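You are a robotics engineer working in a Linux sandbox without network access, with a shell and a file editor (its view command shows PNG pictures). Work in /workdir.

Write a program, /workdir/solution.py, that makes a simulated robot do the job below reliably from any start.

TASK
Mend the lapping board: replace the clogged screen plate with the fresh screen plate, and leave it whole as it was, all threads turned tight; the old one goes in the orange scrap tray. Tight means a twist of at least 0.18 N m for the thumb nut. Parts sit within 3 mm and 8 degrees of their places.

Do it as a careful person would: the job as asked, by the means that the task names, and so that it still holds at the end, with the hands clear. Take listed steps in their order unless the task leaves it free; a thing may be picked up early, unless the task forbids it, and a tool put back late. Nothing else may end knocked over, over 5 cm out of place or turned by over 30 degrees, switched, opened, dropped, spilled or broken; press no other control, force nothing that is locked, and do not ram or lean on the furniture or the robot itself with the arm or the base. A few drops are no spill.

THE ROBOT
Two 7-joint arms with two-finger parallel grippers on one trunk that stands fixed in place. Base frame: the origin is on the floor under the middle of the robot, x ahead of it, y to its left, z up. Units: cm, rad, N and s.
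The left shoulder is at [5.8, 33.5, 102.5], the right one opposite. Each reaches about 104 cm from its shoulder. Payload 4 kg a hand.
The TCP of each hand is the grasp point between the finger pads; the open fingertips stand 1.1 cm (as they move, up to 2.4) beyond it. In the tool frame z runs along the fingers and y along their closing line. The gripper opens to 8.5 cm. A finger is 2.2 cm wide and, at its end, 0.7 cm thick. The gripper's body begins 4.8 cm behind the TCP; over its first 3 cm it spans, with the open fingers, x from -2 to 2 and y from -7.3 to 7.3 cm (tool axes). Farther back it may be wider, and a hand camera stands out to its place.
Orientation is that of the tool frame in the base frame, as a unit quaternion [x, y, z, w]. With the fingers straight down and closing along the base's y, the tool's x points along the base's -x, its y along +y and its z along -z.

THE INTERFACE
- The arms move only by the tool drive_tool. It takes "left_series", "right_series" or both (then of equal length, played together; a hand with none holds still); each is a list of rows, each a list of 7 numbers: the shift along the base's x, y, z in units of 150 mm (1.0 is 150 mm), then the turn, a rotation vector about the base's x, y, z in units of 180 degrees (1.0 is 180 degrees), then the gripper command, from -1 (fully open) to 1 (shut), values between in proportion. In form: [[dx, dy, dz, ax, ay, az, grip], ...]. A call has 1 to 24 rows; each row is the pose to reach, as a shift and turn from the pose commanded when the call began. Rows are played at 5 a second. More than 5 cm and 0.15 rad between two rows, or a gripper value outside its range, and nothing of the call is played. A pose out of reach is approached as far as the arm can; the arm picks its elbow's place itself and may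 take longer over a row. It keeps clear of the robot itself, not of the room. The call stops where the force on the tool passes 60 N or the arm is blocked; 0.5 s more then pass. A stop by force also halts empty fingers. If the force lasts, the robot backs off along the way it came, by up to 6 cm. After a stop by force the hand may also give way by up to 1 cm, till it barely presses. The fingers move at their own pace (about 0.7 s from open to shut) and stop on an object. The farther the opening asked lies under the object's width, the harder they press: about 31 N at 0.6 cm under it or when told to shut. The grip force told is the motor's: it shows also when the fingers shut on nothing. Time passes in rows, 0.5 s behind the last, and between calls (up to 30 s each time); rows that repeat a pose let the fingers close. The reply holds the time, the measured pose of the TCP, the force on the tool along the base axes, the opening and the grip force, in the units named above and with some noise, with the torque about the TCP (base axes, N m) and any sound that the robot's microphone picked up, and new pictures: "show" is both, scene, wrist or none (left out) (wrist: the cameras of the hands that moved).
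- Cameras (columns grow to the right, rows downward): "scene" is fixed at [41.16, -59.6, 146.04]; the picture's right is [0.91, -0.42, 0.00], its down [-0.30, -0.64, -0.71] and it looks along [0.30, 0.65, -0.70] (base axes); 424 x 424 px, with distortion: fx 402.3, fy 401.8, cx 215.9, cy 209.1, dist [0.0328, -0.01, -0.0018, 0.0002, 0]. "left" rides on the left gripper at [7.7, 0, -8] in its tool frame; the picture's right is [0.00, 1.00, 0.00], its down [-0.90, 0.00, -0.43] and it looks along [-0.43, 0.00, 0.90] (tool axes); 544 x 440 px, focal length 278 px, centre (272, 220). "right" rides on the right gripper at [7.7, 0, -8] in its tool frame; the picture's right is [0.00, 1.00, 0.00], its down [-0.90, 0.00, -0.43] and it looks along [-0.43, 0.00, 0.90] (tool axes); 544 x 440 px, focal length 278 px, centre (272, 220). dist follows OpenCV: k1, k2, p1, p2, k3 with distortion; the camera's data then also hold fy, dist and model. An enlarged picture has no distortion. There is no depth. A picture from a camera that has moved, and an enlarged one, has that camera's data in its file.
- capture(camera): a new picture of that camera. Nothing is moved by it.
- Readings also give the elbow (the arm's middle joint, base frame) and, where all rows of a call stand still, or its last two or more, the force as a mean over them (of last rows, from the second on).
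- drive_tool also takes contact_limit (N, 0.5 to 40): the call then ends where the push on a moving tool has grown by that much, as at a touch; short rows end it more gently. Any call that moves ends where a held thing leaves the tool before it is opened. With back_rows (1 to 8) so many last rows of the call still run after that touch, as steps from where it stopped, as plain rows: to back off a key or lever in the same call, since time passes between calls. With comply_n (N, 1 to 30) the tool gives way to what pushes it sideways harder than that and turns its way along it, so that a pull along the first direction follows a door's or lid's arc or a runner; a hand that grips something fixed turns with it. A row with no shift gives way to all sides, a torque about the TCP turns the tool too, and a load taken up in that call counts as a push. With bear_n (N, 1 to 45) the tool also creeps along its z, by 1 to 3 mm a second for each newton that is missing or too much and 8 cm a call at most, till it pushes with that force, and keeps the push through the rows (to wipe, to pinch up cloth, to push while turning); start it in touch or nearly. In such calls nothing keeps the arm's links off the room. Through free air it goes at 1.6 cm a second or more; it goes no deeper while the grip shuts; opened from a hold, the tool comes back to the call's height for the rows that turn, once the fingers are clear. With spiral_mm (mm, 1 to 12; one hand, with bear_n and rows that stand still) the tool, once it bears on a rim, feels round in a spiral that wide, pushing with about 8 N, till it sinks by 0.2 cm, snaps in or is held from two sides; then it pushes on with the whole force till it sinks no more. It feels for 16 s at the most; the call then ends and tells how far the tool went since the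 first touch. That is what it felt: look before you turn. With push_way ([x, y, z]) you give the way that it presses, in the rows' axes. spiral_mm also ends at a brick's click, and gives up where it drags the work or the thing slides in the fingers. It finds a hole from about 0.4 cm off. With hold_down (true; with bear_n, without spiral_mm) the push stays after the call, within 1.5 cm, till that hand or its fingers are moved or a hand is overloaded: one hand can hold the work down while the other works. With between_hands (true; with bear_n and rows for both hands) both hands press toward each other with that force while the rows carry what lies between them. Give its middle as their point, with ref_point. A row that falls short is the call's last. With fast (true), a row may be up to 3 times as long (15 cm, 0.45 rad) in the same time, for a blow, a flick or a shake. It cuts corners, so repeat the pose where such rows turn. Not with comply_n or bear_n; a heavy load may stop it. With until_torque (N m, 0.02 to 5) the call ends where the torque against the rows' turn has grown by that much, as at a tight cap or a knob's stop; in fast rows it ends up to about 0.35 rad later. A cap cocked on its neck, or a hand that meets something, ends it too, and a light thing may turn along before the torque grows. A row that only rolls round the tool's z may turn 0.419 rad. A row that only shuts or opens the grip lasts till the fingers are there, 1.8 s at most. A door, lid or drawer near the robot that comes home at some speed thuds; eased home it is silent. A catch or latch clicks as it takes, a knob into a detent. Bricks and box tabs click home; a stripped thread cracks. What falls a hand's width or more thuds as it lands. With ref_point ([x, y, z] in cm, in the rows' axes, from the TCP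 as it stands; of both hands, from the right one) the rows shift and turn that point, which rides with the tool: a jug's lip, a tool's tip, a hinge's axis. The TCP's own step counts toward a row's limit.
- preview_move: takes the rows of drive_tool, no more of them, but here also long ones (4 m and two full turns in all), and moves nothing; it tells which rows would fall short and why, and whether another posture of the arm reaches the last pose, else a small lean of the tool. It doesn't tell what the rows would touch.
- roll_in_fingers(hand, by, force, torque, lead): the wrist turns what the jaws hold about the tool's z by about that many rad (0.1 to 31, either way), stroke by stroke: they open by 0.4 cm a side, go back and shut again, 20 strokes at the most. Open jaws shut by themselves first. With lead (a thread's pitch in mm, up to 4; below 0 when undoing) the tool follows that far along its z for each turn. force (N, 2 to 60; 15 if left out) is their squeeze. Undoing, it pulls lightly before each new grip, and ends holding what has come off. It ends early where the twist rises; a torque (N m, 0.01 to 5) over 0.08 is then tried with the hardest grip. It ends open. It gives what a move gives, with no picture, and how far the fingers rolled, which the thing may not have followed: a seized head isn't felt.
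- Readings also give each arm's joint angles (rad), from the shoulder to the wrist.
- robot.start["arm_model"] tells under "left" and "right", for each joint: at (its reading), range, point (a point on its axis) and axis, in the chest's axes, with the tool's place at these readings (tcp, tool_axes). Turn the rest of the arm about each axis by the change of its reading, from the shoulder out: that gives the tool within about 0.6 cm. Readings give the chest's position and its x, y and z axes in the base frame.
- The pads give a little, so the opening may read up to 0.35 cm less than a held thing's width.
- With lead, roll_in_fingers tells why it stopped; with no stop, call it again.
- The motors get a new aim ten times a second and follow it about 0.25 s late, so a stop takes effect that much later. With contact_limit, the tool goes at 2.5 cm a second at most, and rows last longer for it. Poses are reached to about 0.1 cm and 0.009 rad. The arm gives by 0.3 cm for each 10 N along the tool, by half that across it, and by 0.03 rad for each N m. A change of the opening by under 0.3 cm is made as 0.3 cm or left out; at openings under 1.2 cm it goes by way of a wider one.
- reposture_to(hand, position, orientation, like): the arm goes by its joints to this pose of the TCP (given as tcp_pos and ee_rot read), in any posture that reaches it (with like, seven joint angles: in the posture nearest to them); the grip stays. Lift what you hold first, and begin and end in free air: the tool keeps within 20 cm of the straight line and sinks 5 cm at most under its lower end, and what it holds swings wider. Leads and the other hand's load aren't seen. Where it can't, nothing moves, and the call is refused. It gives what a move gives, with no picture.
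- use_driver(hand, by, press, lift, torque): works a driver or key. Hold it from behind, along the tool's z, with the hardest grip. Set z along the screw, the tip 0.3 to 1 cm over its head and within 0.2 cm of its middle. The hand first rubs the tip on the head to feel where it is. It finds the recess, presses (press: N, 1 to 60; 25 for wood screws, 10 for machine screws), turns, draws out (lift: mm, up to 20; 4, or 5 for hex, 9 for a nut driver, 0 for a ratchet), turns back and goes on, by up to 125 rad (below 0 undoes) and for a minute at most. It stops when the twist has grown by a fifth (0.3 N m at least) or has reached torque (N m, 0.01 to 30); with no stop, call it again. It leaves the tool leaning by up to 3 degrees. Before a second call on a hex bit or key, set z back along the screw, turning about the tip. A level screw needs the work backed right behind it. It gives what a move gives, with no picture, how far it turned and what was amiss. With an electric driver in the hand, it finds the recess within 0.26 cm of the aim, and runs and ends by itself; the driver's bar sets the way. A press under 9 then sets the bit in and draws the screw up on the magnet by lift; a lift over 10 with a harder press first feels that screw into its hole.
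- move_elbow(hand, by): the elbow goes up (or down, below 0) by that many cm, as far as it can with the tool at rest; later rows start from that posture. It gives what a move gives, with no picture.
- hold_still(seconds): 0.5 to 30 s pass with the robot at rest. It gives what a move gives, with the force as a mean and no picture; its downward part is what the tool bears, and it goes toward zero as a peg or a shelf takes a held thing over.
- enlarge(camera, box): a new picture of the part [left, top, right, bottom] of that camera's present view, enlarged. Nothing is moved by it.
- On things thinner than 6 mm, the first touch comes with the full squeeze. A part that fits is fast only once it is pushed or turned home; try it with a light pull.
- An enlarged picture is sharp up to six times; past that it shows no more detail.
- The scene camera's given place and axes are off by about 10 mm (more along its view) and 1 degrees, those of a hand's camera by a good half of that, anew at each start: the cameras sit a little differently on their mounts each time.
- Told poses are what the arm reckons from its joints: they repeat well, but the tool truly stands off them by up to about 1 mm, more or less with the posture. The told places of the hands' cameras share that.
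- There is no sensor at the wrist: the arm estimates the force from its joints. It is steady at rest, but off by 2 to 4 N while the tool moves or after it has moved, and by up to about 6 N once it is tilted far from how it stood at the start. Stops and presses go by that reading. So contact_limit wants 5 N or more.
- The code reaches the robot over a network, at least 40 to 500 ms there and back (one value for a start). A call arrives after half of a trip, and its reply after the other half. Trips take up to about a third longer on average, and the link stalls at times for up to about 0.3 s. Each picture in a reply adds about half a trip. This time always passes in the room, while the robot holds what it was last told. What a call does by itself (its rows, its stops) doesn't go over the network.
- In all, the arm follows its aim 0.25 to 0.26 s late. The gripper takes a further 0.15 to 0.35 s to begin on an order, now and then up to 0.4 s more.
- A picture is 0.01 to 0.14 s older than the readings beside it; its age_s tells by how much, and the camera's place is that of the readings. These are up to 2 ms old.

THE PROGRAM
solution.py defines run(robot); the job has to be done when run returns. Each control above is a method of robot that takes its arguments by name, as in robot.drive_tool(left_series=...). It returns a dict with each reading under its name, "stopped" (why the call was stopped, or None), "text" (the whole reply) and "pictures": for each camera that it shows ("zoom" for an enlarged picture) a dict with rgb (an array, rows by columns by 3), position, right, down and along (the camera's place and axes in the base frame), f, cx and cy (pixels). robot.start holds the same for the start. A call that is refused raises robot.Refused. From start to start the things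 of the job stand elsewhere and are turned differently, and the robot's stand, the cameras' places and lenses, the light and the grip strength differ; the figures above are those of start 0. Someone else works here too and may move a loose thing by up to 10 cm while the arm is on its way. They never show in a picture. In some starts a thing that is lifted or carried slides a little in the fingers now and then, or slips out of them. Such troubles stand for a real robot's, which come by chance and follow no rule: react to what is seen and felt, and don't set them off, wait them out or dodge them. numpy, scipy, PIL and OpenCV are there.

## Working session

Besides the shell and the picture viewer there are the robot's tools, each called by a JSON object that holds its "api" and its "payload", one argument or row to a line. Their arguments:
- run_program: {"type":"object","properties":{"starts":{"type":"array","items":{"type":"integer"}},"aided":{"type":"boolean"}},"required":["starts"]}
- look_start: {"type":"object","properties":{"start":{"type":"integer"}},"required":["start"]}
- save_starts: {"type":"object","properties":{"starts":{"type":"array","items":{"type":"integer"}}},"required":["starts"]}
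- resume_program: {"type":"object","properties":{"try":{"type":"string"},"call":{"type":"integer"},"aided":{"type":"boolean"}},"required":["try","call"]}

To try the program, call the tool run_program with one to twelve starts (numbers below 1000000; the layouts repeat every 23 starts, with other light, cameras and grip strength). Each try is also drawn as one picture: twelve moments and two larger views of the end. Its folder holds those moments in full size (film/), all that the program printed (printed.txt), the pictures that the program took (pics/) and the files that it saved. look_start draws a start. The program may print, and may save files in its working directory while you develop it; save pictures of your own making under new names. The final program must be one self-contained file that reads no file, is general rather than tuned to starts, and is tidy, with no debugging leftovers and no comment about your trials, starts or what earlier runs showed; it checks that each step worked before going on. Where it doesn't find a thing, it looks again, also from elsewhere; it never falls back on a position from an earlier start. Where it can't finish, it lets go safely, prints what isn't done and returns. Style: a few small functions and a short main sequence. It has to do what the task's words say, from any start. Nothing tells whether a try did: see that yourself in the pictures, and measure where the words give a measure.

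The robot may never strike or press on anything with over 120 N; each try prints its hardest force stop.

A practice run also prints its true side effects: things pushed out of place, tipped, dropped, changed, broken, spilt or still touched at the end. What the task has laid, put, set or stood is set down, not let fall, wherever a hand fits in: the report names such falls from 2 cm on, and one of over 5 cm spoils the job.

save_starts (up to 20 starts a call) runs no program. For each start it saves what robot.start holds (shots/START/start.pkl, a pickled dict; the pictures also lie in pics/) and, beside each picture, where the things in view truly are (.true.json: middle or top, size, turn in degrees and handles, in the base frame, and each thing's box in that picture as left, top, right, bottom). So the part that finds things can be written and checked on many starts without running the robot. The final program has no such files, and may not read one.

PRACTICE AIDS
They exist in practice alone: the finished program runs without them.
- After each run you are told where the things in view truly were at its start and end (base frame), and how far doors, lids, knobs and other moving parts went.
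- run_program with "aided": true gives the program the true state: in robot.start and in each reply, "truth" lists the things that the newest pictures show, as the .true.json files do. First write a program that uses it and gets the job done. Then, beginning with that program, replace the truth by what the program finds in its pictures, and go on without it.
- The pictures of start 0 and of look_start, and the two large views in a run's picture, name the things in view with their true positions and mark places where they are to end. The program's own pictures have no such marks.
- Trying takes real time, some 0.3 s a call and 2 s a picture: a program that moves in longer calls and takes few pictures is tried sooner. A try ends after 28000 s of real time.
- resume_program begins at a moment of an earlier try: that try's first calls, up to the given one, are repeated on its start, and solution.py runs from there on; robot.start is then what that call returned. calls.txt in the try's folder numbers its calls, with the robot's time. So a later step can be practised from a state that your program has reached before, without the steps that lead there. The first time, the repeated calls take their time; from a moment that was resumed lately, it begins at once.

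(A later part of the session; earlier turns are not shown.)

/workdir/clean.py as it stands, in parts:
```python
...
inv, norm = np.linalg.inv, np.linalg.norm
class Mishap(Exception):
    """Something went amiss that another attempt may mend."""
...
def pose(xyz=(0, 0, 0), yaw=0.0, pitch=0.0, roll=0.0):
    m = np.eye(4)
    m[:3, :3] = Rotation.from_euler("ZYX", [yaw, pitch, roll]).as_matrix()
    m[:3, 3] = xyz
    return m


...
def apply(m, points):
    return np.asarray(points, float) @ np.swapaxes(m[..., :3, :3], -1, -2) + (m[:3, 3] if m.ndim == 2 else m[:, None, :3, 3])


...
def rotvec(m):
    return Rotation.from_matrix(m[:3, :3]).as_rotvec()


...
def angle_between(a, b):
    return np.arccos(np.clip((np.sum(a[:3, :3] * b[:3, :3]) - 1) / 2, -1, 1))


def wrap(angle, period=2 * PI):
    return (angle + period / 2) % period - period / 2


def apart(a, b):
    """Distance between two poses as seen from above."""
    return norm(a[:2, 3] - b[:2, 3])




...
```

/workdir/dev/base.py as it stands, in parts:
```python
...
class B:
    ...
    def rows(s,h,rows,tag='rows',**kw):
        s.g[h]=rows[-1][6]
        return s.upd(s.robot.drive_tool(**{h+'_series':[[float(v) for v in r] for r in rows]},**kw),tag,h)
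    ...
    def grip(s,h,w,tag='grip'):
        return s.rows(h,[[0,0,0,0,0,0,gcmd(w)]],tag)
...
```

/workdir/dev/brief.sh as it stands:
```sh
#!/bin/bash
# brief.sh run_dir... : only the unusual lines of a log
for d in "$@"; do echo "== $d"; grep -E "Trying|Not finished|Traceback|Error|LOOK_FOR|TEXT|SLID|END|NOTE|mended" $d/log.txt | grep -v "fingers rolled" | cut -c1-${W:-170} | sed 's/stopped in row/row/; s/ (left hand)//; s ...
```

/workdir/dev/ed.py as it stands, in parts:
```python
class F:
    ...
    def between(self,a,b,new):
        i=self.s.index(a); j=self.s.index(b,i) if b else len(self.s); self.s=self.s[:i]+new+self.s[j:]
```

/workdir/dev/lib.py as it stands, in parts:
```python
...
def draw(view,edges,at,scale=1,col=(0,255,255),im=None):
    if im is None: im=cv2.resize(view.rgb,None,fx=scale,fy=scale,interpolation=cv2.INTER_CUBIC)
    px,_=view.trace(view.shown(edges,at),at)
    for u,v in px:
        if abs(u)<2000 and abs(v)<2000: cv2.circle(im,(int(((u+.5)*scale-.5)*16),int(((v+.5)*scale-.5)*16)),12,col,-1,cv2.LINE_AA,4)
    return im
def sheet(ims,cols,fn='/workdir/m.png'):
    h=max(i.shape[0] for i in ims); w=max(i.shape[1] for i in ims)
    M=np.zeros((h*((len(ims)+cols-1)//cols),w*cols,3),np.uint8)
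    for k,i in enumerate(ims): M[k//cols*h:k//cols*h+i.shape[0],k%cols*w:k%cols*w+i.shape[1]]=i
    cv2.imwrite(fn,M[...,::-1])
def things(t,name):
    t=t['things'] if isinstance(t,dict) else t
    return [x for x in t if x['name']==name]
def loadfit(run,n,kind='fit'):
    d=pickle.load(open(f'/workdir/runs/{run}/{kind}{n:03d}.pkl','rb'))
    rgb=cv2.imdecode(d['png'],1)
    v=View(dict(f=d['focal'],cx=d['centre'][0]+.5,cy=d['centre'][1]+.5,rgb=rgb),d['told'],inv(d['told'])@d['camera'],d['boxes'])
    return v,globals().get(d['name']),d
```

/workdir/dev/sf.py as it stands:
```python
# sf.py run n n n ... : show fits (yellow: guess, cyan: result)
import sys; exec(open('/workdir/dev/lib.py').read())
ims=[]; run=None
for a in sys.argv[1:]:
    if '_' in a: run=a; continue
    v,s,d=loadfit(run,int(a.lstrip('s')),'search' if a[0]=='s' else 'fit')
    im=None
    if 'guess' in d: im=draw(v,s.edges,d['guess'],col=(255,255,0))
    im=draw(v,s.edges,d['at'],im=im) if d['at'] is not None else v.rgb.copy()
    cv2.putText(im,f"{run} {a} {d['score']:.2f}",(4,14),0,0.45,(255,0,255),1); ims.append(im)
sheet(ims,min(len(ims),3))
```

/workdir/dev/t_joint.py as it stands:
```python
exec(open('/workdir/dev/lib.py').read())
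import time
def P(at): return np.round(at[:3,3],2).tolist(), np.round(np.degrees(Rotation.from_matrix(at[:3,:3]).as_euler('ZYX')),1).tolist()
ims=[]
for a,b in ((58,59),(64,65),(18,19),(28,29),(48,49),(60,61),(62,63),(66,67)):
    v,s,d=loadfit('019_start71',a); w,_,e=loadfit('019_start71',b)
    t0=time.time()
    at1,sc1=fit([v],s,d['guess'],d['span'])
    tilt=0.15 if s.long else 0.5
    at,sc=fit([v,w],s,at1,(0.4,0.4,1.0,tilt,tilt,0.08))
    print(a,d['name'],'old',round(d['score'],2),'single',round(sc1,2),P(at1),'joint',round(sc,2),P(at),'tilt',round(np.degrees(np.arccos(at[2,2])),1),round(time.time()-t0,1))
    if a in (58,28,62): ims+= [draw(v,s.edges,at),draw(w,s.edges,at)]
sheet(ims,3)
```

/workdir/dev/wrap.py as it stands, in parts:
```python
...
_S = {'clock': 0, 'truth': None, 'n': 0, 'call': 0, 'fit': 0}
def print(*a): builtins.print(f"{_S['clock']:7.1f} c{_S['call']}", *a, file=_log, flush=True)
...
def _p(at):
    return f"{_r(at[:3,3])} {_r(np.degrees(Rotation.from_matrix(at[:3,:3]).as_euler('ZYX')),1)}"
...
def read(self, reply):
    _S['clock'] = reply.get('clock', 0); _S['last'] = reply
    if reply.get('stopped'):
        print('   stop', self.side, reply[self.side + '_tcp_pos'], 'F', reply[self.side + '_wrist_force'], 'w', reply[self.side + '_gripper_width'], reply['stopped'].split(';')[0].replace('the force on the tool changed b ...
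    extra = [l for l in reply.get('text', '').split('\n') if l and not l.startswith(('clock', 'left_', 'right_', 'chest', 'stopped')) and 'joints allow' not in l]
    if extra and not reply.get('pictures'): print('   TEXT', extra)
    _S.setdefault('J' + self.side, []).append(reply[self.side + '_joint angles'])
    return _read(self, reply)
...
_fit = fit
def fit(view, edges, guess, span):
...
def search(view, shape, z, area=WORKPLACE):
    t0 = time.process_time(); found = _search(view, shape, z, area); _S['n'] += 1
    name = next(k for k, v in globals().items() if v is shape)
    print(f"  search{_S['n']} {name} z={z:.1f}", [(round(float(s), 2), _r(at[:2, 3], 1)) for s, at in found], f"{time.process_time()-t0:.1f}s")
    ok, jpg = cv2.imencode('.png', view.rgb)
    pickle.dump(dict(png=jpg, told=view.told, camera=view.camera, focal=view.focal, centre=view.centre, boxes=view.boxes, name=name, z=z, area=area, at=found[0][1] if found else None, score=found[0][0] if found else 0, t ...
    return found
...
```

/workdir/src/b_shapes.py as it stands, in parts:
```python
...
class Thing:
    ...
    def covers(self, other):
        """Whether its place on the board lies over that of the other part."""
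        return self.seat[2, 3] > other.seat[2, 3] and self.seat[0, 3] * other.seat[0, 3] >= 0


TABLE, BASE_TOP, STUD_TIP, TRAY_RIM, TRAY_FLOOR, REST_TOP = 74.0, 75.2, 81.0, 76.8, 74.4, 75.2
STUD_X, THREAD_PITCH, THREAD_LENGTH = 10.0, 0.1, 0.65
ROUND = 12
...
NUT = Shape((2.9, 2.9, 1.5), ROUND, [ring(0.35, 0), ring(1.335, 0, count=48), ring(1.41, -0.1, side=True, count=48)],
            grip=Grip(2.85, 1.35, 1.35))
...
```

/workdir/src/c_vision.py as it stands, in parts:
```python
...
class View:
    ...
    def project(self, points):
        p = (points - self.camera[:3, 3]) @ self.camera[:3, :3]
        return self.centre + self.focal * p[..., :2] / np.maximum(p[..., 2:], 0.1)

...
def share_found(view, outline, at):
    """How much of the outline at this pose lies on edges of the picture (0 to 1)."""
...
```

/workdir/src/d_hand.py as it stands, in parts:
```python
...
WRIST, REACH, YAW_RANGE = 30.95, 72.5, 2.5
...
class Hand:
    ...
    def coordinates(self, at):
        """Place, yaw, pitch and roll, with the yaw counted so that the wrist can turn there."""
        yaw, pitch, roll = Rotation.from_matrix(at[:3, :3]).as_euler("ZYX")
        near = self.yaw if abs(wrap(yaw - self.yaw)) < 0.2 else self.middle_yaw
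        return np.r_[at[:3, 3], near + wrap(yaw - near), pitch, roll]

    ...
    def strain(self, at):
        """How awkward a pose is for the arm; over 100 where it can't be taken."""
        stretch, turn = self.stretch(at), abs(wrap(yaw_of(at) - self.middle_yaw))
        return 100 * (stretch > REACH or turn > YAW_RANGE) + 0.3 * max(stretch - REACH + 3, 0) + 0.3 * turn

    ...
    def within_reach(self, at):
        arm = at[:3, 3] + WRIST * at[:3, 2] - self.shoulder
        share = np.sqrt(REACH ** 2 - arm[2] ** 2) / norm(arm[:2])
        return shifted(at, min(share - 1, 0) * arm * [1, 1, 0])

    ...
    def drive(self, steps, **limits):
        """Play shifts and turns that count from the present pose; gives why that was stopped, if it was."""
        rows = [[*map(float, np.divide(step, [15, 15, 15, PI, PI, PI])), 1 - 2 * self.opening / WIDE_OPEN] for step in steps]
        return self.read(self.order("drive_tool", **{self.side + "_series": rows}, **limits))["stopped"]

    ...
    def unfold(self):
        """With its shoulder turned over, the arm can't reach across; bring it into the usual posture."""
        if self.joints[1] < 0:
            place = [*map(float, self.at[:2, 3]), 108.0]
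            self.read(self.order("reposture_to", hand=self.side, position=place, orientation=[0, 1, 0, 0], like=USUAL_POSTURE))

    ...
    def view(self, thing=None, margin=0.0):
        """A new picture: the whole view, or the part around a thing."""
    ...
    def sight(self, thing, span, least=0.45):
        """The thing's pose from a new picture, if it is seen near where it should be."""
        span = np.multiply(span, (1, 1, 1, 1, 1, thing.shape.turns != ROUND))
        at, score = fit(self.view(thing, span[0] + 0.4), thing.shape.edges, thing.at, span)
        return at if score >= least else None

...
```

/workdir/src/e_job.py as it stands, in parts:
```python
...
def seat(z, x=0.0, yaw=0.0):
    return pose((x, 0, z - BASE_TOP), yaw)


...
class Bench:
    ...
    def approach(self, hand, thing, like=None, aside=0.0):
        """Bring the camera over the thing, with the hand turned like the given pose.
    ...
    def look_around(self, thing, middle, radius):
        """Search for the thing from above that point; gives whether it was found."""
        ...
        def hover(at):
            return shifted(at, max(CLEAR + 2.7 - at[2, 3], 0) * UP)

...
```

```bash
cd /workdir && grep -n -B3 -A3 "joint 4" runs/01[789]*/log.txt | cut -c1-330 | head -60; python3 dev/t_joint.py
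```

```text
runs/019_start71/log.txt-257-  905.8 c353 Trying again: the fingers met something above the screen clamp.
runs/019_start71/log.txt-258-  905.8 c353 PARK ['screen clamp']
runs/019_start71/log.txt-259-  905.8 c353   plan screen clamp right [0.8, -0.0, 1.51] [180.0, -20.1, 0.0] 0.0s
runs/019_start71/log.txt:260:  911.9 c355    TEXT ['right hand out of reach, approached as far as the arm can: row 16 (row 16: joint 4 at its end (1 is at the shoulder); short by 0.3 cm and 0.105 rad)']
runs/019_start71/log.txt:261:  913.5 c356    TEXT ['right hand out of reach, approached as far as the arm can: row 1 (row 1: joint 4 at its end (1 is at the shoulder); short by 0.4 cm and 0.052 rad)']
runs/019_start71/log.txt:262:  914.9 c357    TEXT ['right hand out of reach, approached as far as the arm can: row 1 (row 1: joint 4 at its end (1 is at the shoulder); short by 0.3 cm and 0.052 rad)']
runs/019_start71/log.txt:263:  916.4 c358    TEXT ['right hand out of reach, approached as far as the arm can: row 1 (row 1: joint 4 at its end (1 is at the shoulder); short by 0.4 cm and 0.052 rad)']
runs/019_start71/log.txt:264:  917.9 c359    TEXT ['right hand out of reach, approached as far as the arm can: row 1 (row 1: joint 4 at its end (1 is at the shoulder); short by 0.3 cm and 0.052 rad)']
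runs/019_start71/log.txt:265:  919.3 c360    TEXT ['right hand out of reach, approached as far as the arm can: row 1 (row 1: joint 4 at its end (1 is at the shoulder); short by 0.3 cm and 0.052 rad)']
runs/019_start71/log.txt-266-  919.3 c360 Trying again: the right arm falls short.
runs/019_start71/log.txt-267-  919.3 c360 Not finished: a screen clamp could not be taken off.
runs/019_start71/log.txt-268-  925.6 c362 joints left [-0.55, -0.78, -1.18, 0.51, -1.04, -0.0, -2.57] [2.4, 1.34, 1.41, 1.95, 1.11, 1.71, 2.96]
58 CLAMP old 0.58 single 0.58 ([62.64, 4.56, 75.43], [110.9, 0.0, 0.0]) joint 0.67 ([62.65, 4.57, 76.0], [109.9, 14.6, -17.8]) tilt 22.9 0.8
64 CLAMP old 0.58 single 0.58 ([62.66, 4.57, 75.38], [110.9, 0.0, 0.0]) joint 0.74 ([62.67, 4.59, 75.99], [109.9, 14.4, -17.9]) tilt 22.9 0.7
18 NUT old 0.78 single 0.78 ([69.02, 3.28, 81.8], [0.0, 0.0, 0.0]) joint 0.5 ([69.05, 3.26, 81.89], [0.6, 2.3, 4.7]) tilt 5.2 0.9
28 COLLAR old 0.9 single 0.9 ([69.06, 3.33, 79.67], [0.0, 0.0, 0.0]) joint 0.68 ([69.07, 3.33, 79.7], [-0.0, -1.1, 0.6]) tilt 1.2 0.7
48 FENCE old 0.8 single 0.8 ([72.06, 12.81, 78.86], [-107.6, 0.2, 2.3]) joint 0.75 ([72.04, 12.82, 78.88], [-107.6, 0.3, 2.2]) tilt 2.2 0.7
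60 CLAMP old 0.45 single 0.45 ([70.93, 1.25, 77.23], [162.3, 0.0, 0.0]) joint 0.28 ([70.76, 1.44, 78.68], [162.2, -0.3, -16.1]) tilt 16.1 0.9
62 CLAMP old 0.54 single 0.54 ([53.5, 8.05, 76.9], [163.9, 0.0, 0.0]) joint 0.32 ([53.95, 7.86, 76.14], [166.0, 11.3, 3.5]) tilt 11.8 0.8
66 CLAMP old 0.64 single 0.64 ([68.45, 3.23, 77.11], [162.3, 0.0, 0.0]) joint 0.54 ([68.42, 3.23, 76.97], [162.3, 0.7, -2.8]) tilt 2.9 0.5
```

```bash
cd /workdir && cat > /tmp/e.py <<'EOF'
from ed import F
with F('src/d_hand.py') as r:
    r('''        span = np.multiply(span, (1, 1, 1, 1, 1, thing.shape.turns != ROUND))
        at, score = fit(self.view(thing, span[0] + 0.4), thing.shape.edges, thing.at, span)
''','''        at, score = fit([self.view(thing, span[0] + 0.4)], thing.shape, thing.at, span)
''')
    r('''    def within_reach(self, at):
        arm = at[:3, 3] + WRIST * at[:3, 2] - self.shoulder
        share = np.sqrt(REACH ** 2 - arm[2] ** 2) / norm(arm[:2])
''','''    def within_reach(self, at, reach=REACH):
        arm = at[:3, 3] + WRIST * at[:3, 2] - self.shoulder
        share = np.sqrt(reach ** 2 - arm[2] ** 2) / norm(arm[:2])
''')
    r.between('    def go(self, target):','    def unfold(self):','''    def path_to(self, target):
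        """Poses on the way there, all within reach and near enough to each other to be played as rows."""
        start = self.coordinates(self.at)
        change = self.coordinates(target) - start
        count = int(max(norm(change[:3]) / 4, norm(change[3:]) / 0.12))
        while True:
            count += 1
            way = start + np.outer(np.arange(1, count + 1) / count, change)
            path = [self.within_reach(pose(c[:3], *c[3:]), REACH + 0.8) for c in way]
            if norm(np.diff([at[:3, 3] for at in (self.at, *path)], axis=0), axis=1).max() < 4.5:
                return path

    def go(self, target):
        for _ in range(6):
            path = self.path_to(target)
            steps = [np.r_[(at - self.at)[:3, 3], rotvec(at @ inv(self.at))] for at in path[:22]]
            if self.drive(steps + 2 * steps[-1:]):
                raise Mishap(f"the {self.side} arm was stopped on its way")
            if len(path) <= 22 and norm((target - self.at)[:3, 3]) < 1 and angle_between(target, self.at) < 0.3:
                return
        raise Mishap(f"the {self.side} arm falls short")

''')
with F('src/b_shapes.py') as r:
    r('''        return self.seat[2, 3] > other.seat[2, 3] and self.seat[0, 3] * other.seat[0, 3] >= 0
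''','''        return self.seat[2, 3] > other.seat[2, 3] and self.seat[0, 3] * other.seat[0, 3] >= 0

    def marks(self):
        """Its middle and its holes: the points at which it may be taken for another part."""
        return apply(self.at, [(x, 0, 0) for x in ((0, -STUD_X, STUD_X) if self.shape.long else (0,))])
''')
with F('src/e_job.py') as r:
    r('''at, score = fit(view, NUT.edges, nut.at,''','''at, score = fit([view], NUT, nut.at,''')
    r('''    y = thing.shape.grip.y
''','''    if thing.shape.turns == ROUND:
        return thing.at
    y = thing.shape.grip.y
''')
    r.between('    def guesses(self','    def look_around(self','''    def rivals(self, thing):
        """The other loose parts whose places are known."""
        return [other for other in (self.old, *self.stack) if thing.shape.grip and other is not thing and not other.lost]

    def guesses(self, view, thing, middle, radius):
        """Poses around that point at which the picture may show the thing, rather than another part."""
        shape = thing.shape
        heights = [TABLE + shape.size[2] + 0.5, BASE_TOP + thing.seat[2, 3]] if shape.grip else [thing.at[2, 3]]
        known = [mark for other in self.rivals(thing) if not (other.seated and thing.covers(other)) for mark in other.marks()]
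        reach = radius + shape.size[0] / 2 + 0.5
        area = middle[:2, 3] - reach, middle[:2, 3] + reach
        for at in ranked(match for z in heights for match in search(view, shape, z, area)):
            if apart(at, middle) < radius and all(norm(view.project(mark) - view.project(at[:3, 3])) > 12 for mark in known):
                known.append(at[:3, 3])
                yield at

    def confirm(self, hand, thing, guess):
        """The thing's pose near the guess, if close looks from two places agree on it and no other part is there."""
        shape, loose = thing.shape, bool(thing.shape.grip)
        sighting, tilt = Thing(thing.name, shape, at=guess), 0.25 * (loose and shape.long)
        self.approach(hand, sighting)
        sighting.at = hand.sight(sighting, (1.6, 1.6, 2.2 * loose, tilt, tilt, 0.2), least=0.4)
        if sighting.at is None:
            return None
        views = [hand.last_view]
        self.approach(hand, sighting, aside=5)
        views.append(hand.view(sighting, 1.0))
        (at, score), (tilted, tilted_score) = (fit(views, shape, sighting.at, (0.4, 0.4, loose, tilt, tilt, 0.08))
                                               for tilt in (0, loose * (0.15 if shape.long else 0.5)))
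        if tilted_score > score + 0.08:
            at, score = tilted, tilted_score
        taken = any(norm(mark - at[:3, 3]) < 0.6 for other in self.rivals(thing) for mark in other.marks())
        return at if score > 0.45 and not taken else None

''')
    r('''            cost = hand.strain(hover(at)) + 3 * abs(lean) + (lean < 0) + 2 * abs(shift) + 0.5 * (hand is not self.hand)
''','''            slant = 3 * np.arccos(min(at[2, 2], 1)) + 8 * abs(at[2, 1])
            cost = hand.strain(hover(at)) + slant + (lean < 0) + 2 * abs(shift) + 0.5 * (hand is not self.hand)
''')
with F('dev/wrap.py') as r:
    r('''def fit(view, edges, guess, span):
    t0 = time.process_time(); at, score = _fit(view, edges, guess, span); _S['fit'] += 1
    name = next((k for k, v in globals().items() if isinstance(v, Shape) and v.edges is edges), '?')
''','''def fit(views, shape, guess, span):
    t0 = time.process_time(); at, score = _fit(views, shape, guess, span); _S['fit'] += 1; view = views[-1]
    name = next((k for k, v in globals().items() if v is shape), '?')
''')
    r('''{name} {score:.2f} {_p(at)} d=''','''{name}{'*' * (len(views) - 1)} {score:.2f} {_p(at)} d=''')
EOF
PYTHONPATH=dev python3 /tmp/e.py && dev/build.sh && cat > dev/t_joint.py <<'EOF'
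exec(open('/workdir/dev/lib.py').read())
import time
def P(at): return np.round(at[:3,3],2).tolist(), np.round(np.degrees(Rotation.from_matrix(at[:3,:3]).as_euler('ZYX')),1).tolist()
for a,b in ((58,59),(64,65),(18,19),(28,29),(48,49),(60,61),(62,63),(66,67)):
    v,s,d=loadfit('019_start71',a); w,_,e=loadfit('019_start71',b)
    at1,sc1=fit([v],s,d['guess'],d['span'])
    print(a,d['name'],'single',round(sc1,2),P(at1))
    for tilt in (0,0.15 if s.long else 0.5):
        at,sc=fit([v,w],s,at1,(0.4,0.4,1.0,tilt,tilt,0.08))
        print('    joint',round(sc,2),P(at),'tilt',round(np.degrees(np.arccos(min(at[2,2],1))),1))
EOF
python3 dev/t_joint.py
```

```text
1185 clean.py
58 CLAMP single 0.58 ([62.64, 4.56, 75.43], [110.9, 0.0, 0.0])
    joint 0.38 ([62.65, 4.63, 75.95], [111.6, 0.0, 0.0]) tilt 0.0
    joint 0.67 ([62.65, 4.57, 76.0], [109.9, 14.6, -17.8]) tilt 22.9
64 CLAMP single 0.58 ([62.66, 4.57, 75.38], [110.9, 0.0, 0.0])
    joint 0.38 ([62.65, 4.64, 76.06], [111.9, 0.0, 0.0]) tilt 0.0
    joint 0.74 ([62.67, 4.59, 75.99], [109.9, 14.4, -17.9]) tilt 22.9
18 NUT single 0.78 ([69.02, 3.28, 81.8], [0.0, 0.0, 0.0])
    joint 0.48 ([69.05, 3.25, 81.84], [0.0, 0.0, 0.0]) tilt 0.0
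    joint 0.5 ([69.05, 3.26, 81.89], [0.6, 2.3, 4.7]) tilt 5.2
28 COLLAR single 0.9 ([69.06, 3.33, 79.67], [0.0, 0.0, 0.0])
    joint 0.66 ([69.07, 3.33, 79.71], [0.0, 0.0, 0.0]) tilt 0.0
    joint 0.68 ([69.07, 3.33, 79.7], [-0.0, -1.1, 0.6]) tilt 1.2
48 FENCE single 0.8 ([72.06, 12.81, 78.86], [-107.6, 0.2, 2.3])
    joint 0.75 ([72.04, 12.83, 78.88], [-107.5, 0.2, 2.3]) tilt 2.3
    joint 0.75 ([72.04, 12.82, 78.88], [-107.6, 0.3, 2.2]) tilt 2.2
60 CLAMP single 0.45 ([70.93, 1.25, 77.23], [162.3, 0.0, 0.0])
    joint 0.2 ([70.94, 1.18, 76.86], [162.3, 0.0, 0.0]) tilt 0.0
    joint 0.28 ([70.76, 1.44, 78.68], [162.2, -0.3, -16.1]) tilt 16.1
62 CLAMP single 0.54 ([53.5, 8.05, 76.9], [163.9, 0.0, 0.0])
    joint 0.26 ([53.45, 7.97, 75.9], [163.8, 0.0, 0.0]) tilt 0.0
    joint 0.32 ([53.95, 7.86, 76.14], [166.0, 11.3, 3.5]) tilt 11.8
66 CLAMP single 0.64 ([68.45, 3.23, 77.11], [162.3, 0.0, 0.0])
    joint 0.37 ([68.43, 3.23, 77.01], [162.5, 0.0, 0.0]) tilt 0.0
    joint 0.54 ([68.42, 3.23, 76.97], [162.3, 0.7, -2.8]) tilt 2.9
```

```bash
cd /workdir && cat > /tmp/t.py <<'EOF'
exec(open('/workdir/dev/lib.py').read())
v,s,d=loadfit('019_start71',18); w,_,e=loadfit('019_start71',19)
at1,sc1=fit([v],s,d['guess'],d['span'])
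at,sc=fit([v,w],s,at1,(0.4,0.4,1.0,0,0,0.08))
print(share_found(v,s.edges,at),share_found(w,s.edges,at), d['at'][:3,3], e['at'][:3,3], e['score'],things(d['truth'],'thumb nut'))
print(v.focal,w.focal)
sheet([draw(v,s.edges,at),draw(w,s.edges,at)],2)
EOF
python3 /tmp/t.py
```

```text
0.4801964752517203 0.6220748570194984 [69.0203621   3.27565392 81.80367402] [69.06411893  3.25937885 81.80367402] 0.6580216030395474 [{'name': 'thumb nut', 'centre': [75.1, 22.3, 80.5], 'size': [2.9, 2.9, 1.5], 'yaw': -108.0, 'tilt': 0, 'foot_top_z': [79.8, 81.3]}, {'name': 'thumb nut', 'centre': [69.1, 3.3, 81.1], 'size': [2.9, 2.9, 1.5], 'yaw': 150.0, 'tilt': 0, 'foot_top_z': [80.4, 81.9]}]
630.1 1063.7
```

View /workdir/m.png

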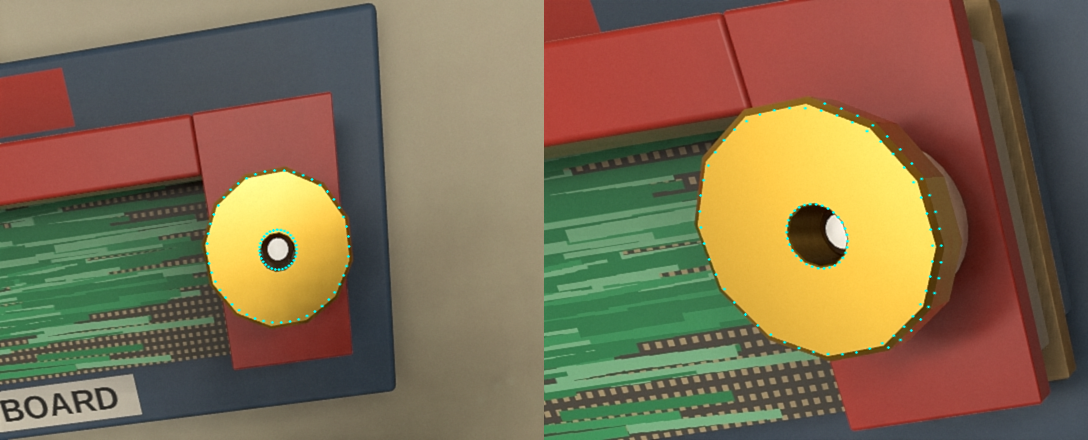

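```bash
cd /workdir && cat > dev/t_joint.py <<'EOF'
exec(open('/workdir/dev/lib.py').read())
import time
def P(at): return np.round(at[:3,3],2).tolist(), np.round(np.degrees(Rotation.from_matrix(at[:3,:3]).as_euler('ZYX')),1).tolist()
for a,b in ((58,59),(64,65),(18,19),(28,29),(48,49),(60,61),(62,63),(66,67)):
    v,s,d=loadfit('019_start71',a); w,_,e=loadfit('019_start71',b)
    at1,sc1=fit([v],s,d['guess'],d['span'])
    print(a,d['name'],'single',round(sc1,2),P(at1))
    for tilt in (0,0.15 if s.long else 0.5):
        at,sc=fit([v,w],s,at1,(0.4,0.4,1.0,tilt,tilt,0.08))
        re=[round(fit([u],s,at,(0.1,0.1,0,0,0,0.01))[1],2) for u in (v,w)]
        print('    joint',round(sc,2),re,P(at),'tilt',round(np.degrees(np.arccos(min(at[2,2],1))),1))
EOF
python3 dev/t_joint.py
```

```text
58 CLAMP single 0.58 ([62.64, 4.56, 75.43], [110.9, 0.0, 0.0])
    joint 0.38 [np.float64(0.52), np.float64(0.39)] ([62.65, 4.63, 75.95], [111.6, 0.0, 0.0]) tilt 0.0
    joint 0.67 [np.float64(0.8), np.float64(0.85)] ([62.65, 4.57, 76.0], [109.9, 14.6, -17.8]) tilt 22.9
64 CLAMP single 0.58 ([62.66, 4.57, 75.38], [110.9, 0.0, 0.0])
    joint 0.38 [np.float64(0.48), np.float64(0.39)] ([62.65, 4.64, 76.06], [111.9, 0.0, 0.0]) tilt 0.0
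    joint 0.74 [np.float64(0.77), np.float64(0.86)] ([62.67, 4.59, 75.99], [109.9, 14.4, -17.9]) tilt 22.9
18 NUT single 0.78 ([69.02, 3.28, 81.8], [0.0, 0.0, 0.0])
    joint 0.48 [np.float64(0.77), np.float64(0.64)] ([69.05, 3.25, 81.84], [0.0, 0.0, 0.0]) tilt 0.0
    joint 0.5 [np.float64(0.74), np.float64(0.55)] ([69.05, 3.26, 81.89], [0.6, 2.3, 4.7]) tilt 5.2
28 COLLAR single 0.9 ([69.06, 3.33, 79.67], [0.0, 0.0, 0.0])
    joint 0.66 [np.float64(0.9), np.float64(0.7)] ([69.07, 3.33, 79.71], [0.0, 0.0, 0.0]) tilt 0.0
    joint 0.68 [np.float64(0.9), np.float64(0.72)] ([69.07, 3.33, 79.7], [-0.0, -1.1, 0.6]) tilt 1.2
48 FENCE single 0.8 ([72.06, 12.81, 78.86], [-107.6, 0.2, 2.3])
    joint 0.75 [np.float64(0.8), np.float64(0.78)] ([72.04, 12.83, 78.88], [-107.5, 0.2, 2.3]) tilt 2.3
    joint 0.75 [np.float64(0.79), np.float64(0.78)] ([72.04, 12.82, 78.88], [-107.6, 0.3, 2.2]) tilt 2.2
60 CLAMP single 0.45 ([70.93, 1.25, 77.23], [162.3, 0.0, 0.0])
    joint 0.2 [np.float64(0.44), np.float64(0.21)] ([70.94, 1.18, 76.86], [162.3, 0.0, 0.0]) tilt 0.0
    joint 0.28 [np.float64(0.33), np.float64(0.33)] ([70.76, 1.44, 78.68], [162.2, -0.3, -16.1]) tilt 16.1
62 CLAMP single 0.54 ([53.5, 8.05, 76.9], [163.9, 0.0, 0.0])
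    joint 0.26 [np.float64(0.47), np.float64(0.26)] ([53.45, 7.97, 75.9], [163.8, 0.0, 0.0]) tilt 0.0
    joint 0.32 [np.float64(0.41), np.float64(0.45)] ([53.95, 7.86, 76.14], [166.0, 11.3, 3.5]) tilt 11.8
66 CLAMP single 0.64 ([68.45, 3.23, 77.11], [162.3, 0.0, 0.0])
    joint 0.37 [np.float64(0.61), np.float64(0.43)] ([68.43, 3.23, 77.01], [162.5, 0.0, 0.0]) tilt 0.0
    joint 0.54 [np.float64(0.56), np.float64(0.59)] ([68.42, 3.23, 76.97], [162.3, 0.7, -2.8]) tilt 2.9
```

```bash
cd /workdir && cat > /tmp/e.py <<'EOF'
from ed import F
with F('src/e_job.py') as r:
    r('''        (at, score), (tilted, tilted_score) = (fit(views, shape, sighting.at, (0.4, 0.4, loose, tilt, tilt, 0.08))
                                               for tilt in (0, loose * (0.15 if shape.long else 0.5)))
        if tilted_score > score + 0.08:
            at, score = tilted, tilted_score
        taken = any(norm(mark - at[:3, 3]) < 0.6 for other in self.rivals(thing) for mark in other.marks())
        return at if score > 0.45 and not taken else None
''','''        at, score = fit_in_depth(views, shape, sighting.at) if loose else fit(views[1:], shape, sighting.at, (0.4, 0.4, 0, 0, 0, 0.03))
        taken = any(norm(mark - at[:3, 3]) < 0.6 for other in self.rivals(thing) for mark in other.marks())
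        return at if score > 0.47 and not taken else None
''')
with F('src/c_vision.py') as r:
    r('''# ---------------------------------------------------------------- searching
''','''def fit_in_depth(views, shape, guess):
    """Like fit, for a part that may lie at any height, and aslant if that matches clearly better."""
    best = guess, 0.0
    for tilt in (0, 0.15 if shape.long else 0.5):
        at, _ = fit(views, shape, guess, (0.4, 0.4, 1.0, tilt, tilt, 0.08))
        score = min(fit([view], shape, at, (0.1, 0.1, 0, 0, 0, 0.01))[1] for view in views)
        if score > best[1] + 0.08:
            best = at, score
    return best


# ---------------------------------------------------------------- searching
''')
EOF
PYTHONPATH=dev python3 /tmp/e.py && cat > dev/x5.py <<'EOF'
DROPS = {('screen clamp', 1): (5, (-3, 0)), ('clogged screen plate', 1): (6, (-5, -6))}
SHIFTS = {0: (-5, 7, 0.5), 3: (4, -8, 0.4)}
SKIPS, BLIND = [2, 4, 6], [7]
EOF
cat dev/x5.py dev/faults.py > dev/x.py; dev/build.sh dev dev/x.py
```

```text
1193 clean.py
```

{"api": "run_program", "payload": {
  "starts": [71],
  "aided": true
}}

```text
start 71: the program ran to its end; ended at 863 s after 348 calls; force stops 0; side effects: none; picture: runs/020_start71/film.png
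truly, at the start (base frame, cm): lapping board middle [72.3, 12.7, 77.5], turned -108.0 degrees; fresh screen plate middle [78.9, 38.9, 75.6], turned -18.0 degrees; guide fence middle [72.3, 12.7, 78.0], turned -108.0 degrees; screen clamp middle [75.4, 22.2, 77.6], turned -108.0 degrees; nylon collar middle [75.4, 22.2, 79.4], turned -108.0 degrees; screen clamp middle [69.1, 3.2, 77.6], turned -108.0 degrees; nylon collar middle [69.1, 3.2, 79.4], turned -108.0 degrees; thumb nut middle [75.4, 22.2, 80.5], turned -108.0 degrees; thumb nut middle [69.1, 3.2, 80.5], turned -108.0 degrees; clogged screen plate middle [72.3, 12.7, 76.6], turned -108.0 degrees; orange scrap tray top [69.5, -15.0, 74.4], turned -90.0 degrees; scrap tray middle [69.5, -15.0, 75.4], turned -90.0 degrees; wax band pattern middle [64.9, -33.7, 76.3], turned -90.0 degrees; wax signet pattern middle [69.5, -33.7, 76.4], turned -90.0 degrees; wax band pattern middle [64.9, -37.9, 76.3], turned -90.0 degrees; wax signet pattern middle [69.5, -37.9, 76.4], turned -90.0 degrees
truly, at the end (base frame, cm):
```

```bash
cd /workdir; dev/brief.sh runs/020_start71; tail -90 runs/020_start71/log.txt | cut -c1-230
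```

```text
== runs/020_start71
  116.6 c46 LOOK_FOR ['lapping board']
  550.9 c200 NOTE fault: drop screen clamp 5 (-3, 0)
  561.0 c205 Trying again: the screen clamp has left the fingers.
  562.5 c206 LOOK_FOR ['screen clamp']
  677.4 c263 NOTE fault: drop clogged screen plate 6 (-5, -6)
  688.6 c268 Trying again: the clogged screen plate has left the fingers.
  690.1 c269 LOOK_FOR ['clogged screen plate']
  727.3 c286 Trying again: the fingers met something above the clogged screen plate.
  750.4 c296 Trying again: the fingers met something above the clogged screen plate.
  772.6 c306 Trying again: the fingers met something above the clogged screen plate.
  788.5 c315 Trying again: the fingers met something above the clogged screen plate.
  812.0 c325 Trying again: the fingers met something above the clogged screen plate.
  837.5 c336 Trying again: the fingers met something above the clogged screen plate.
  855.1 c345 Trying again: the fingers met something above the clogged screen plate.
  855.1 c345 Not finished: the clogged plate is not in the tray.
  862.9 c348 END cpu 40
  581.6 c216   fit50 CLAMP 0.75 [60.89, 9.5, 75.12] [165.7, 0.0, 0.0] d=[0.03, -0.0, 0.0] [0.0, 0.0, -0.0] | true [60.9, 9.4, 74.6] yaw -104.0 tilt 180
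  591.3 c219 TAKE ['screen clamp', '[-0.71, 0.0, -1.88] [0.0, -20.1, 0.0]']
  591.3 c220   fit51 CLAMP 0.76 [60.87, 9.5, 75.06] [165.8, -0.5, -0.1] d=[0.03, -0.03, -0.06] [-0.0, -0.6, 0.1] | true [60.9, 9.4, 74.6] yaw -104.0 tilt 180
  591.3 c220   -> left [59.61, 9.79, 76.64] [165.6, 20.2, -0.1] w 2.8 gf 30.8 stretch 48.4
  597.2 c221   spot screen clamp [52.5, 1.0, 75.2] [180.0, 0.0, 0.0]
  599.4 c223   fit52 CLAMP 0.76 [52.46, 1.08, 83.44] [-179.9, -1.0, 0.2] d=[0.03, -0.03, -0.04] [0.0, -1.1, 0.0] | true [52.5, 1.0, 83.0] yaw -90.0 tilt 180
  611.7 c228    stop left [51.19, 0.9, 76.67] F [-0.5, 1.1, 2.4] w 2.8 stopped in row 24 (left hand): contact
  611.7 c228 LET_GO []
  613.2 c229   -> [51.19, 0.9, 76.66] [180.0, 19.9, -0.2]
  616.8 c232   fit53 CLAMP 0.64 [52.52, 0.93, 75.2] [-180.0, 0.0, 0.0] d=[-0.02, -0.03, 0.0] [0.0, 0.0, 0.0] | true [52.5, 1.0, 83.0] yaw -90.0 tilt 180
  616.8 c232 PARK ['screen clamp']
  616.8 c232   plan screen clamp left [-0.46, 0.0, 1.44] [180.0, 11.5, 0.0] 0.0s
  620.8 c234   fit54 BOARD 0.73 [72.14, 12.81, 75.2] [-107.8, 0.0, 0.0] d=[0.1, -0.06, 0.0] [0.0, 0.0, 0.1] | true [72.2, 12.8, 77.5] yaw -108.0 tilt 0
  620.8 c235   fit55 CLAMP 0.74 [75.14, 22.35, 78.2] [-17.9, 0.0, 0.0] d=[-0.05, 0.0, 0.0] [0.0, 0.0, -0.2] | true [75.2, 22.3, 77.6] yaw -108.0 tilt 0
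  634.4 c241 TAKE ['screen clamp', '[-0.22, 0.0, -1.44] [-180.0, 11.5, 0.0]']
  634.4 c242   fit56 CLAMP 0.61 [75.16, 22.38, 78.24] [-17.8, -1.9, -0.1] d=[0.01, 0.02, 0.04] [0.0, -1.9, 0.2] | true [75.2, 22.3, 77.6] yaw -108.0 tilt 0
  634.4 c242   -> left [74.67, 22.53, 79.57] [162.0, 11.5, 0.1] w 2.8 gf 31.0 stretch 64.1
  638.8 c243   spot screen clamp [77.0, 31.0, 75.2] [-15.0, 0.0, 0.0]
  640.8 c245   fit57 CLAMP 0.73 [77.0, 31.0, 83.45] [-14.8, -0.6, -0.0] d=[-0.01, 0.0, -0.07] [-0.0, -0.6, 0.1] | true [75.2, 22.3, 77.6] yaw -108.0 tilt 0
  648.6 c247    stop left [76.57, 31.09, 76.59] F [-0.5, 2.3, 1.8] w 2.8 stopped in row 23 (left hand): contact
  648.6 c247 LET_GO []
  650.1 c248   -> [76.56, 31.09, 76.59] [165.0, 11.5, -0.0]
  653.7 c251   fit58 CLAMP 0.82 [77.04, 30.97, 75.2] [-14.9, 0.0, 0.0] d=[-0.02, 0.0, 0.0] [0.0, 0.0, 0.1] | true [75.2, 22.3, 77.6] yaw -108.0 tilt 0
  653.7 c251 SCRAP ['clogged screen plate']
  653.7 c251   plan clogged screen plate right [-0.11, 0.0, 0.92] [0.0, 34.4, 0.0] 0.0s
  663.2 c255   fit59 BOARD 0.91 [72.18, 12.8, 75.2] [-107.7, 0.0, 0.0] d=[0.0, 0.04, 0.0] [0.0, 0.0, 0.0] | true [72.2, 12.8, 77.5] yaw -108.0 tilt 0
  663.2 c256   fit60 OLD_PLATE 0.82 [72.14, 12.79, 77.0] [-107.7, 0.0, 0.0] d=[0.01, -0.04, 0.0] [0.0, 0.0, -0.0] | true [72.2, 12.8, 76.6] yaw -108.0 tilt 0
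  677.4 c262 TAKE ['clogged screen plate', '[0.67, 0.0, -0.7] [0.0, -34.4, 0.0]']
  677.4 c263   fit61 OLD_PLATE 0.79 [72.12, 12.91, 76.98] [-107.4, -1.1, 0.2] d=[-0.11, -0.03, -0.02] [-0.0, -0.9, 0.3] | true [72.2, 12.8, 76.6] yaw -108.0 tilt 0
  677.4 c263   -> right [72.16, 12.95, 77.96] [-107.6, 34.2, 0.2] w 5.6 gf 31.0 stretch 67.9
  677.4 c263 NOTE fault: drop clogged screen plate 6 (-5, -6)
  688.6 c268 Trying again: the clogged screen plate has left the fingers.
  688.6 c268 LET_GO []
  690.1 c269   -> [67.15, 6.94, 83.91] [-107.5, 34.5, 0.2]
  690.1 c269 LOOK_FOR ['clogged screen plate']
  700.9 c274   search16 OLD_PLATE z=75.3 [(0.47, [65.4, 6.9]), (0.17, [67.2, 12.4]), (0.15, [63.4, 1.6])] 0.5s
  700.9 c274   search17 OLD_PLATE z=77.0 [(0.46, [65.4, 6.9]), (0.17, [68.0, 14.7])] 0.5s
  704.5 c276   fit62 OLD_PLATE 0.65 [65.4, 8.2, 74.19] [70.6, 0.2, 9.1] d=[1.25, 0.48, -1.11] [9.1, 0.2, 0.4] | true [72.2, 12.8, 76.6] yaw -108.0 tilt 0
  707.0 c278   fit63 OLD_PLATE* 0.62 [65.35, 7.9, 74.3] [70.6, 0.2, 9.1] d=[-0.3, -0.03, 0.11] [-0.0, -0.0, 0.0] | true [72.2, 12.8, 76.6] yaw -108.0 tilt 0
  707.0 c278   fit64 OLD_PLATE 0.64 [65.34, 7.91, 74.3] [70.6, 0.2, 9.1] d=[0.0, 0.01, -0.0] [-0.0, 0.0, -0.0] | true [72.2, 12.8, 76.6] yaw -108.0 tilt 0
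  707.0 c278   fit65 OLD_PLATE 0.67 [65.36, 7.91, 74.3] [70.6, 0.2, 9.1] d=[0.02, -0.01, -0.0] [-0.0, 0.0, -0.0] | true [72.2, 12.8, 76.6] yaw -108.0 tilt 0
  707.0 c278   fit66 OLD_PLATE* 0.61 [65.42, 8.07, 74.3] [70.5, -0.1, 9.4] d=[-0.11, -0.03, 0.12] [0.3, -0.3, -0.1] | true [72.2, 12.8, 76.6] yaw -108.0 tilt 0
  707.0 c278   fit67 OLD_PLATE 0.63 [65.41, 8.1, 74.3] [70.5, -0.1, 9.4] d=[0.02, 0.02, 0.0] [-0.0, -0.0, 0.0] | true [72.2, 12.8, 76.6] yaw -108.0 tilt 0
  707.0 c278   fit68 OLD_PLATE 0.68 [65.42, 8.07, 74.3] [70.5, -0.1, 9.4] d=[-0.01, -0.01, 0.0] [-0.0, -0.0, -0.0] | true [72.2, 12.8, 76.6] yaw -108.0 tilt 0
  707.0 c278 SCRAP ['clogged screen plate']
  707.0 c278   plan clogged screen plate left [0.11, -0.0, 2.04] [180.0, 34.4, 0.0] 0.0s
  713.6 c280   fit69 OLD_PLATE 0.62 [65.83, 8.6, 74.26] [70.5, 0.2, 9.1] d=[0.82, -0.23, 0.0] [-0.0, 0.0, -0.1] | true [72.2, 12.8, 76.6] yaw -108.0 tilt 0
  725.7 c285    stop left [65.93, 8.65, 78.11] F [-0.6, 1.2, 2.0] w 7.0 stopped in row 21 (left hand): contact
  727.3 c286    stop left [65.97, 8.65, 78.07] F [-2.6, 2.6, 2.8] w 7.0 stopped in row 3 (left hand): contact
  727.3 c286 Trying again: the fingers met something above the clogged screen plate.
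  727.3 c286 SCRAP ['clogged screen plate']
  727.3 c286   plan clogged screen plate left [-0.11, 0.0, 2.08] [0.0, 34.4, 0.0] 0.0s
  736.9 c290   fit70 OLD_PLATE 0.60 [65.36, 7.34, 74.27] [70.4, 0.2, 9.1] d=[-1.34, 0.02, -0.0] [-0.0, -0.0, -0.1] | true [72.2, 12.8, 76.6] yaw -108.0 tilt 0
  748.8 c295    stop left [65.4, 7.26, 78.1] F [0.3, 0.1, 2.0] w 7.0 stopped in row 20 (left hand): contact
  750.4 c296    stop left [65.42, 7.23, 78.08] F [0.1, -0.4, 2.5] w 7.0 stopped in row 3 (left hand): contact
  750.4 c296 Trying again: the fingers met something above the clogged screen plate.
  750.4 c296 SCRAP ['clogged screen plate']
  750.4 c296   plan clogged screen plate left [0.11, -0.0, 2.07] [180.0, 34.4, 0.0] 0.0s
  760.2 c300   fit71 OLD_PLATE 0.62 [65.19, 6.65, 74.26] [70.6, 0.2, 9.1] d=[-0.71, -0.07, 0.0] [-0.0, -0.0, 0.2] | true [72.2, 12.8, 76.6] yaw -108.0 tilt 0
  771.1 c305    stop left [65.3, 6.73, 79.6] F [-1.8, 2.7, 1.6] w 7.0 stopped in row 16 (left hand): contact
  772.6 c306    stop left [65.32, 6.72, 79.61] F [-1.0, 2.7, 2.8] w 7.0 stopped in row 3 (left hand): contact
  772.6 c306 Trying again: the fingers met something above the clogged screen plate.
  772.6 c306 SCRAP ['clogged screen plate']
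  772.6 c306   plan clogged screen plate left [0.61, -0.0, 2.08] [180.0, 34.4, 0.0] 0.0s
  776.0 c309   fit72 OLD_PLATE 0.59 [65.16, 6.6, 74.26] [70.5, 0.2, 9.1] d=[-0.06, 0.01, -0.0] [-0.0, 0.0, -0.2] | true [72.2, 12.8, 76.6] yaw -108.0 tilt 0
  787.1 c314    stop left [65.43, 7.15, 79.69] F [-1.1, 1.9, 1.2] w 7.0 stopped in row 16 (left hand): contact
  788.5 c315    stop left [65.38, 7.11, 79.66] F [-1.7, 1.7, 0.7] w 6.97 stopped in row 3 (left hand): contact
  788.5 c315 Trying again: the fingers met something above the clogged screen plate.
  788.5 c315 SCRAP ['clogged screen plate']
  788.5 c315   plan clogged screen plate left [-0.61, 0.0, 2.08] [0.0, 34.4, 0.0] 0.0s
  798.2 c319   fit73 OLD_PLATE 0.60 [65.41, 7.54, 74.27] [70.5, 0.2, 9.1] d=[0.97, 0.07, -0.0] [0.0, -0.0, 0.1] | true [72.2, 12.8, 76.6] yaw -108.0 tilt 0
  810.4 c324    stop left [65.28, 6.95, 78.09] F [-0.3, 0.6, 2.9] w 7.0 stopped in row 21 (left hand): contact
  812.0 c325    stop left [65.26, 6.98, 78.08] F [-1.1, 0.7, 2.4] w 7.0 stopped in row 4 (left hand): contact
  812.0 c325 Trying again: the fingers met something above the clogged screen plate.
  812.0 c325 SCRAP ['clogged screen plate']
  812.0 c325   plan clogged screen plate right [0.82, -0.0, 1.96] [180.0, 11.5, 0.0] 0.0s
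  824.0 c330   fit74 OLD_PLATE 0.60 [65.6, 7.68, 74.25] [70.5, 0.2, 9.1] d=[0.2, -0.13, -0.0] [-0.0, -0.0, -0.0] | true [72.2, 12.8, 76.6] yaw -108.0 tilt 0
  835.8 c335    stop right [65.92, 8.47, 77.93] F [-0.6, -0.4, 1.2] w 7.03 stopped in row 21 (right hand): contact
  837.5 c336    stop right [66.01, 8.49, 77.93] F [-0.5, 2.0, 2.0] w 7.03 stopped in row 4 (right hand): contact
  837.5 c336 Trying again: the fingers met something above the clogged screen plate.
  837.5 c336 SCRAP ['clogged screen plate']
  837.5 c336   plan clogged screen plate right [0.11, -0.0, 2.09] [180.0, 34.4, 0.0] 0.0s
  841.4 c339   fit75 OLD_PLATE 0.57 [65.81, 8.6, 74.26] [70.5, 0.2, 9.1] d=[0.94, 0.11, -0.0] [-0.0, -0.0, -0.0] | true [72.2, 12.8, 76.6] yaw -108.0 tilt 0
  853.6 c344    stop right [66.0, 8.72, 78.11] F [0.0, 1.5, 1.9] w 7.03 stopped in row 21 (right hand): contact
  855.1 c345    stop right [65.95, 8.75, 78.12] F [-1.5, 0.7, 2.9] w 7.03 stopped in row 3 (right hand): contact
  855.1 c345 Trying again: the fingers met something above the clogged screen plate.
  855.1 c345 Not finished: the clogged plate is not in the tray.
  862.9 c348 joints left [-1.19, -0.78, -1.4, 0.4, -1.0, 0.25, -2.56] [2.4, 1.48, 1.41, 1.96, 1.07, 1.71, 2.94]
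  862.9 c348 joints right [-0.13, 0.16, -0.78, 0.39, -0.82, 0.22, -1.4] [1.0, 1.28, 0.74, 1.86, 0.41, 1.56, 2.46]
  862.9 c348 END cpu 40
```

```bash
cd /workdir && python3 dev/sf.py 020_start71 s16 62 63 69 70 74
```

```text
(no output)
```

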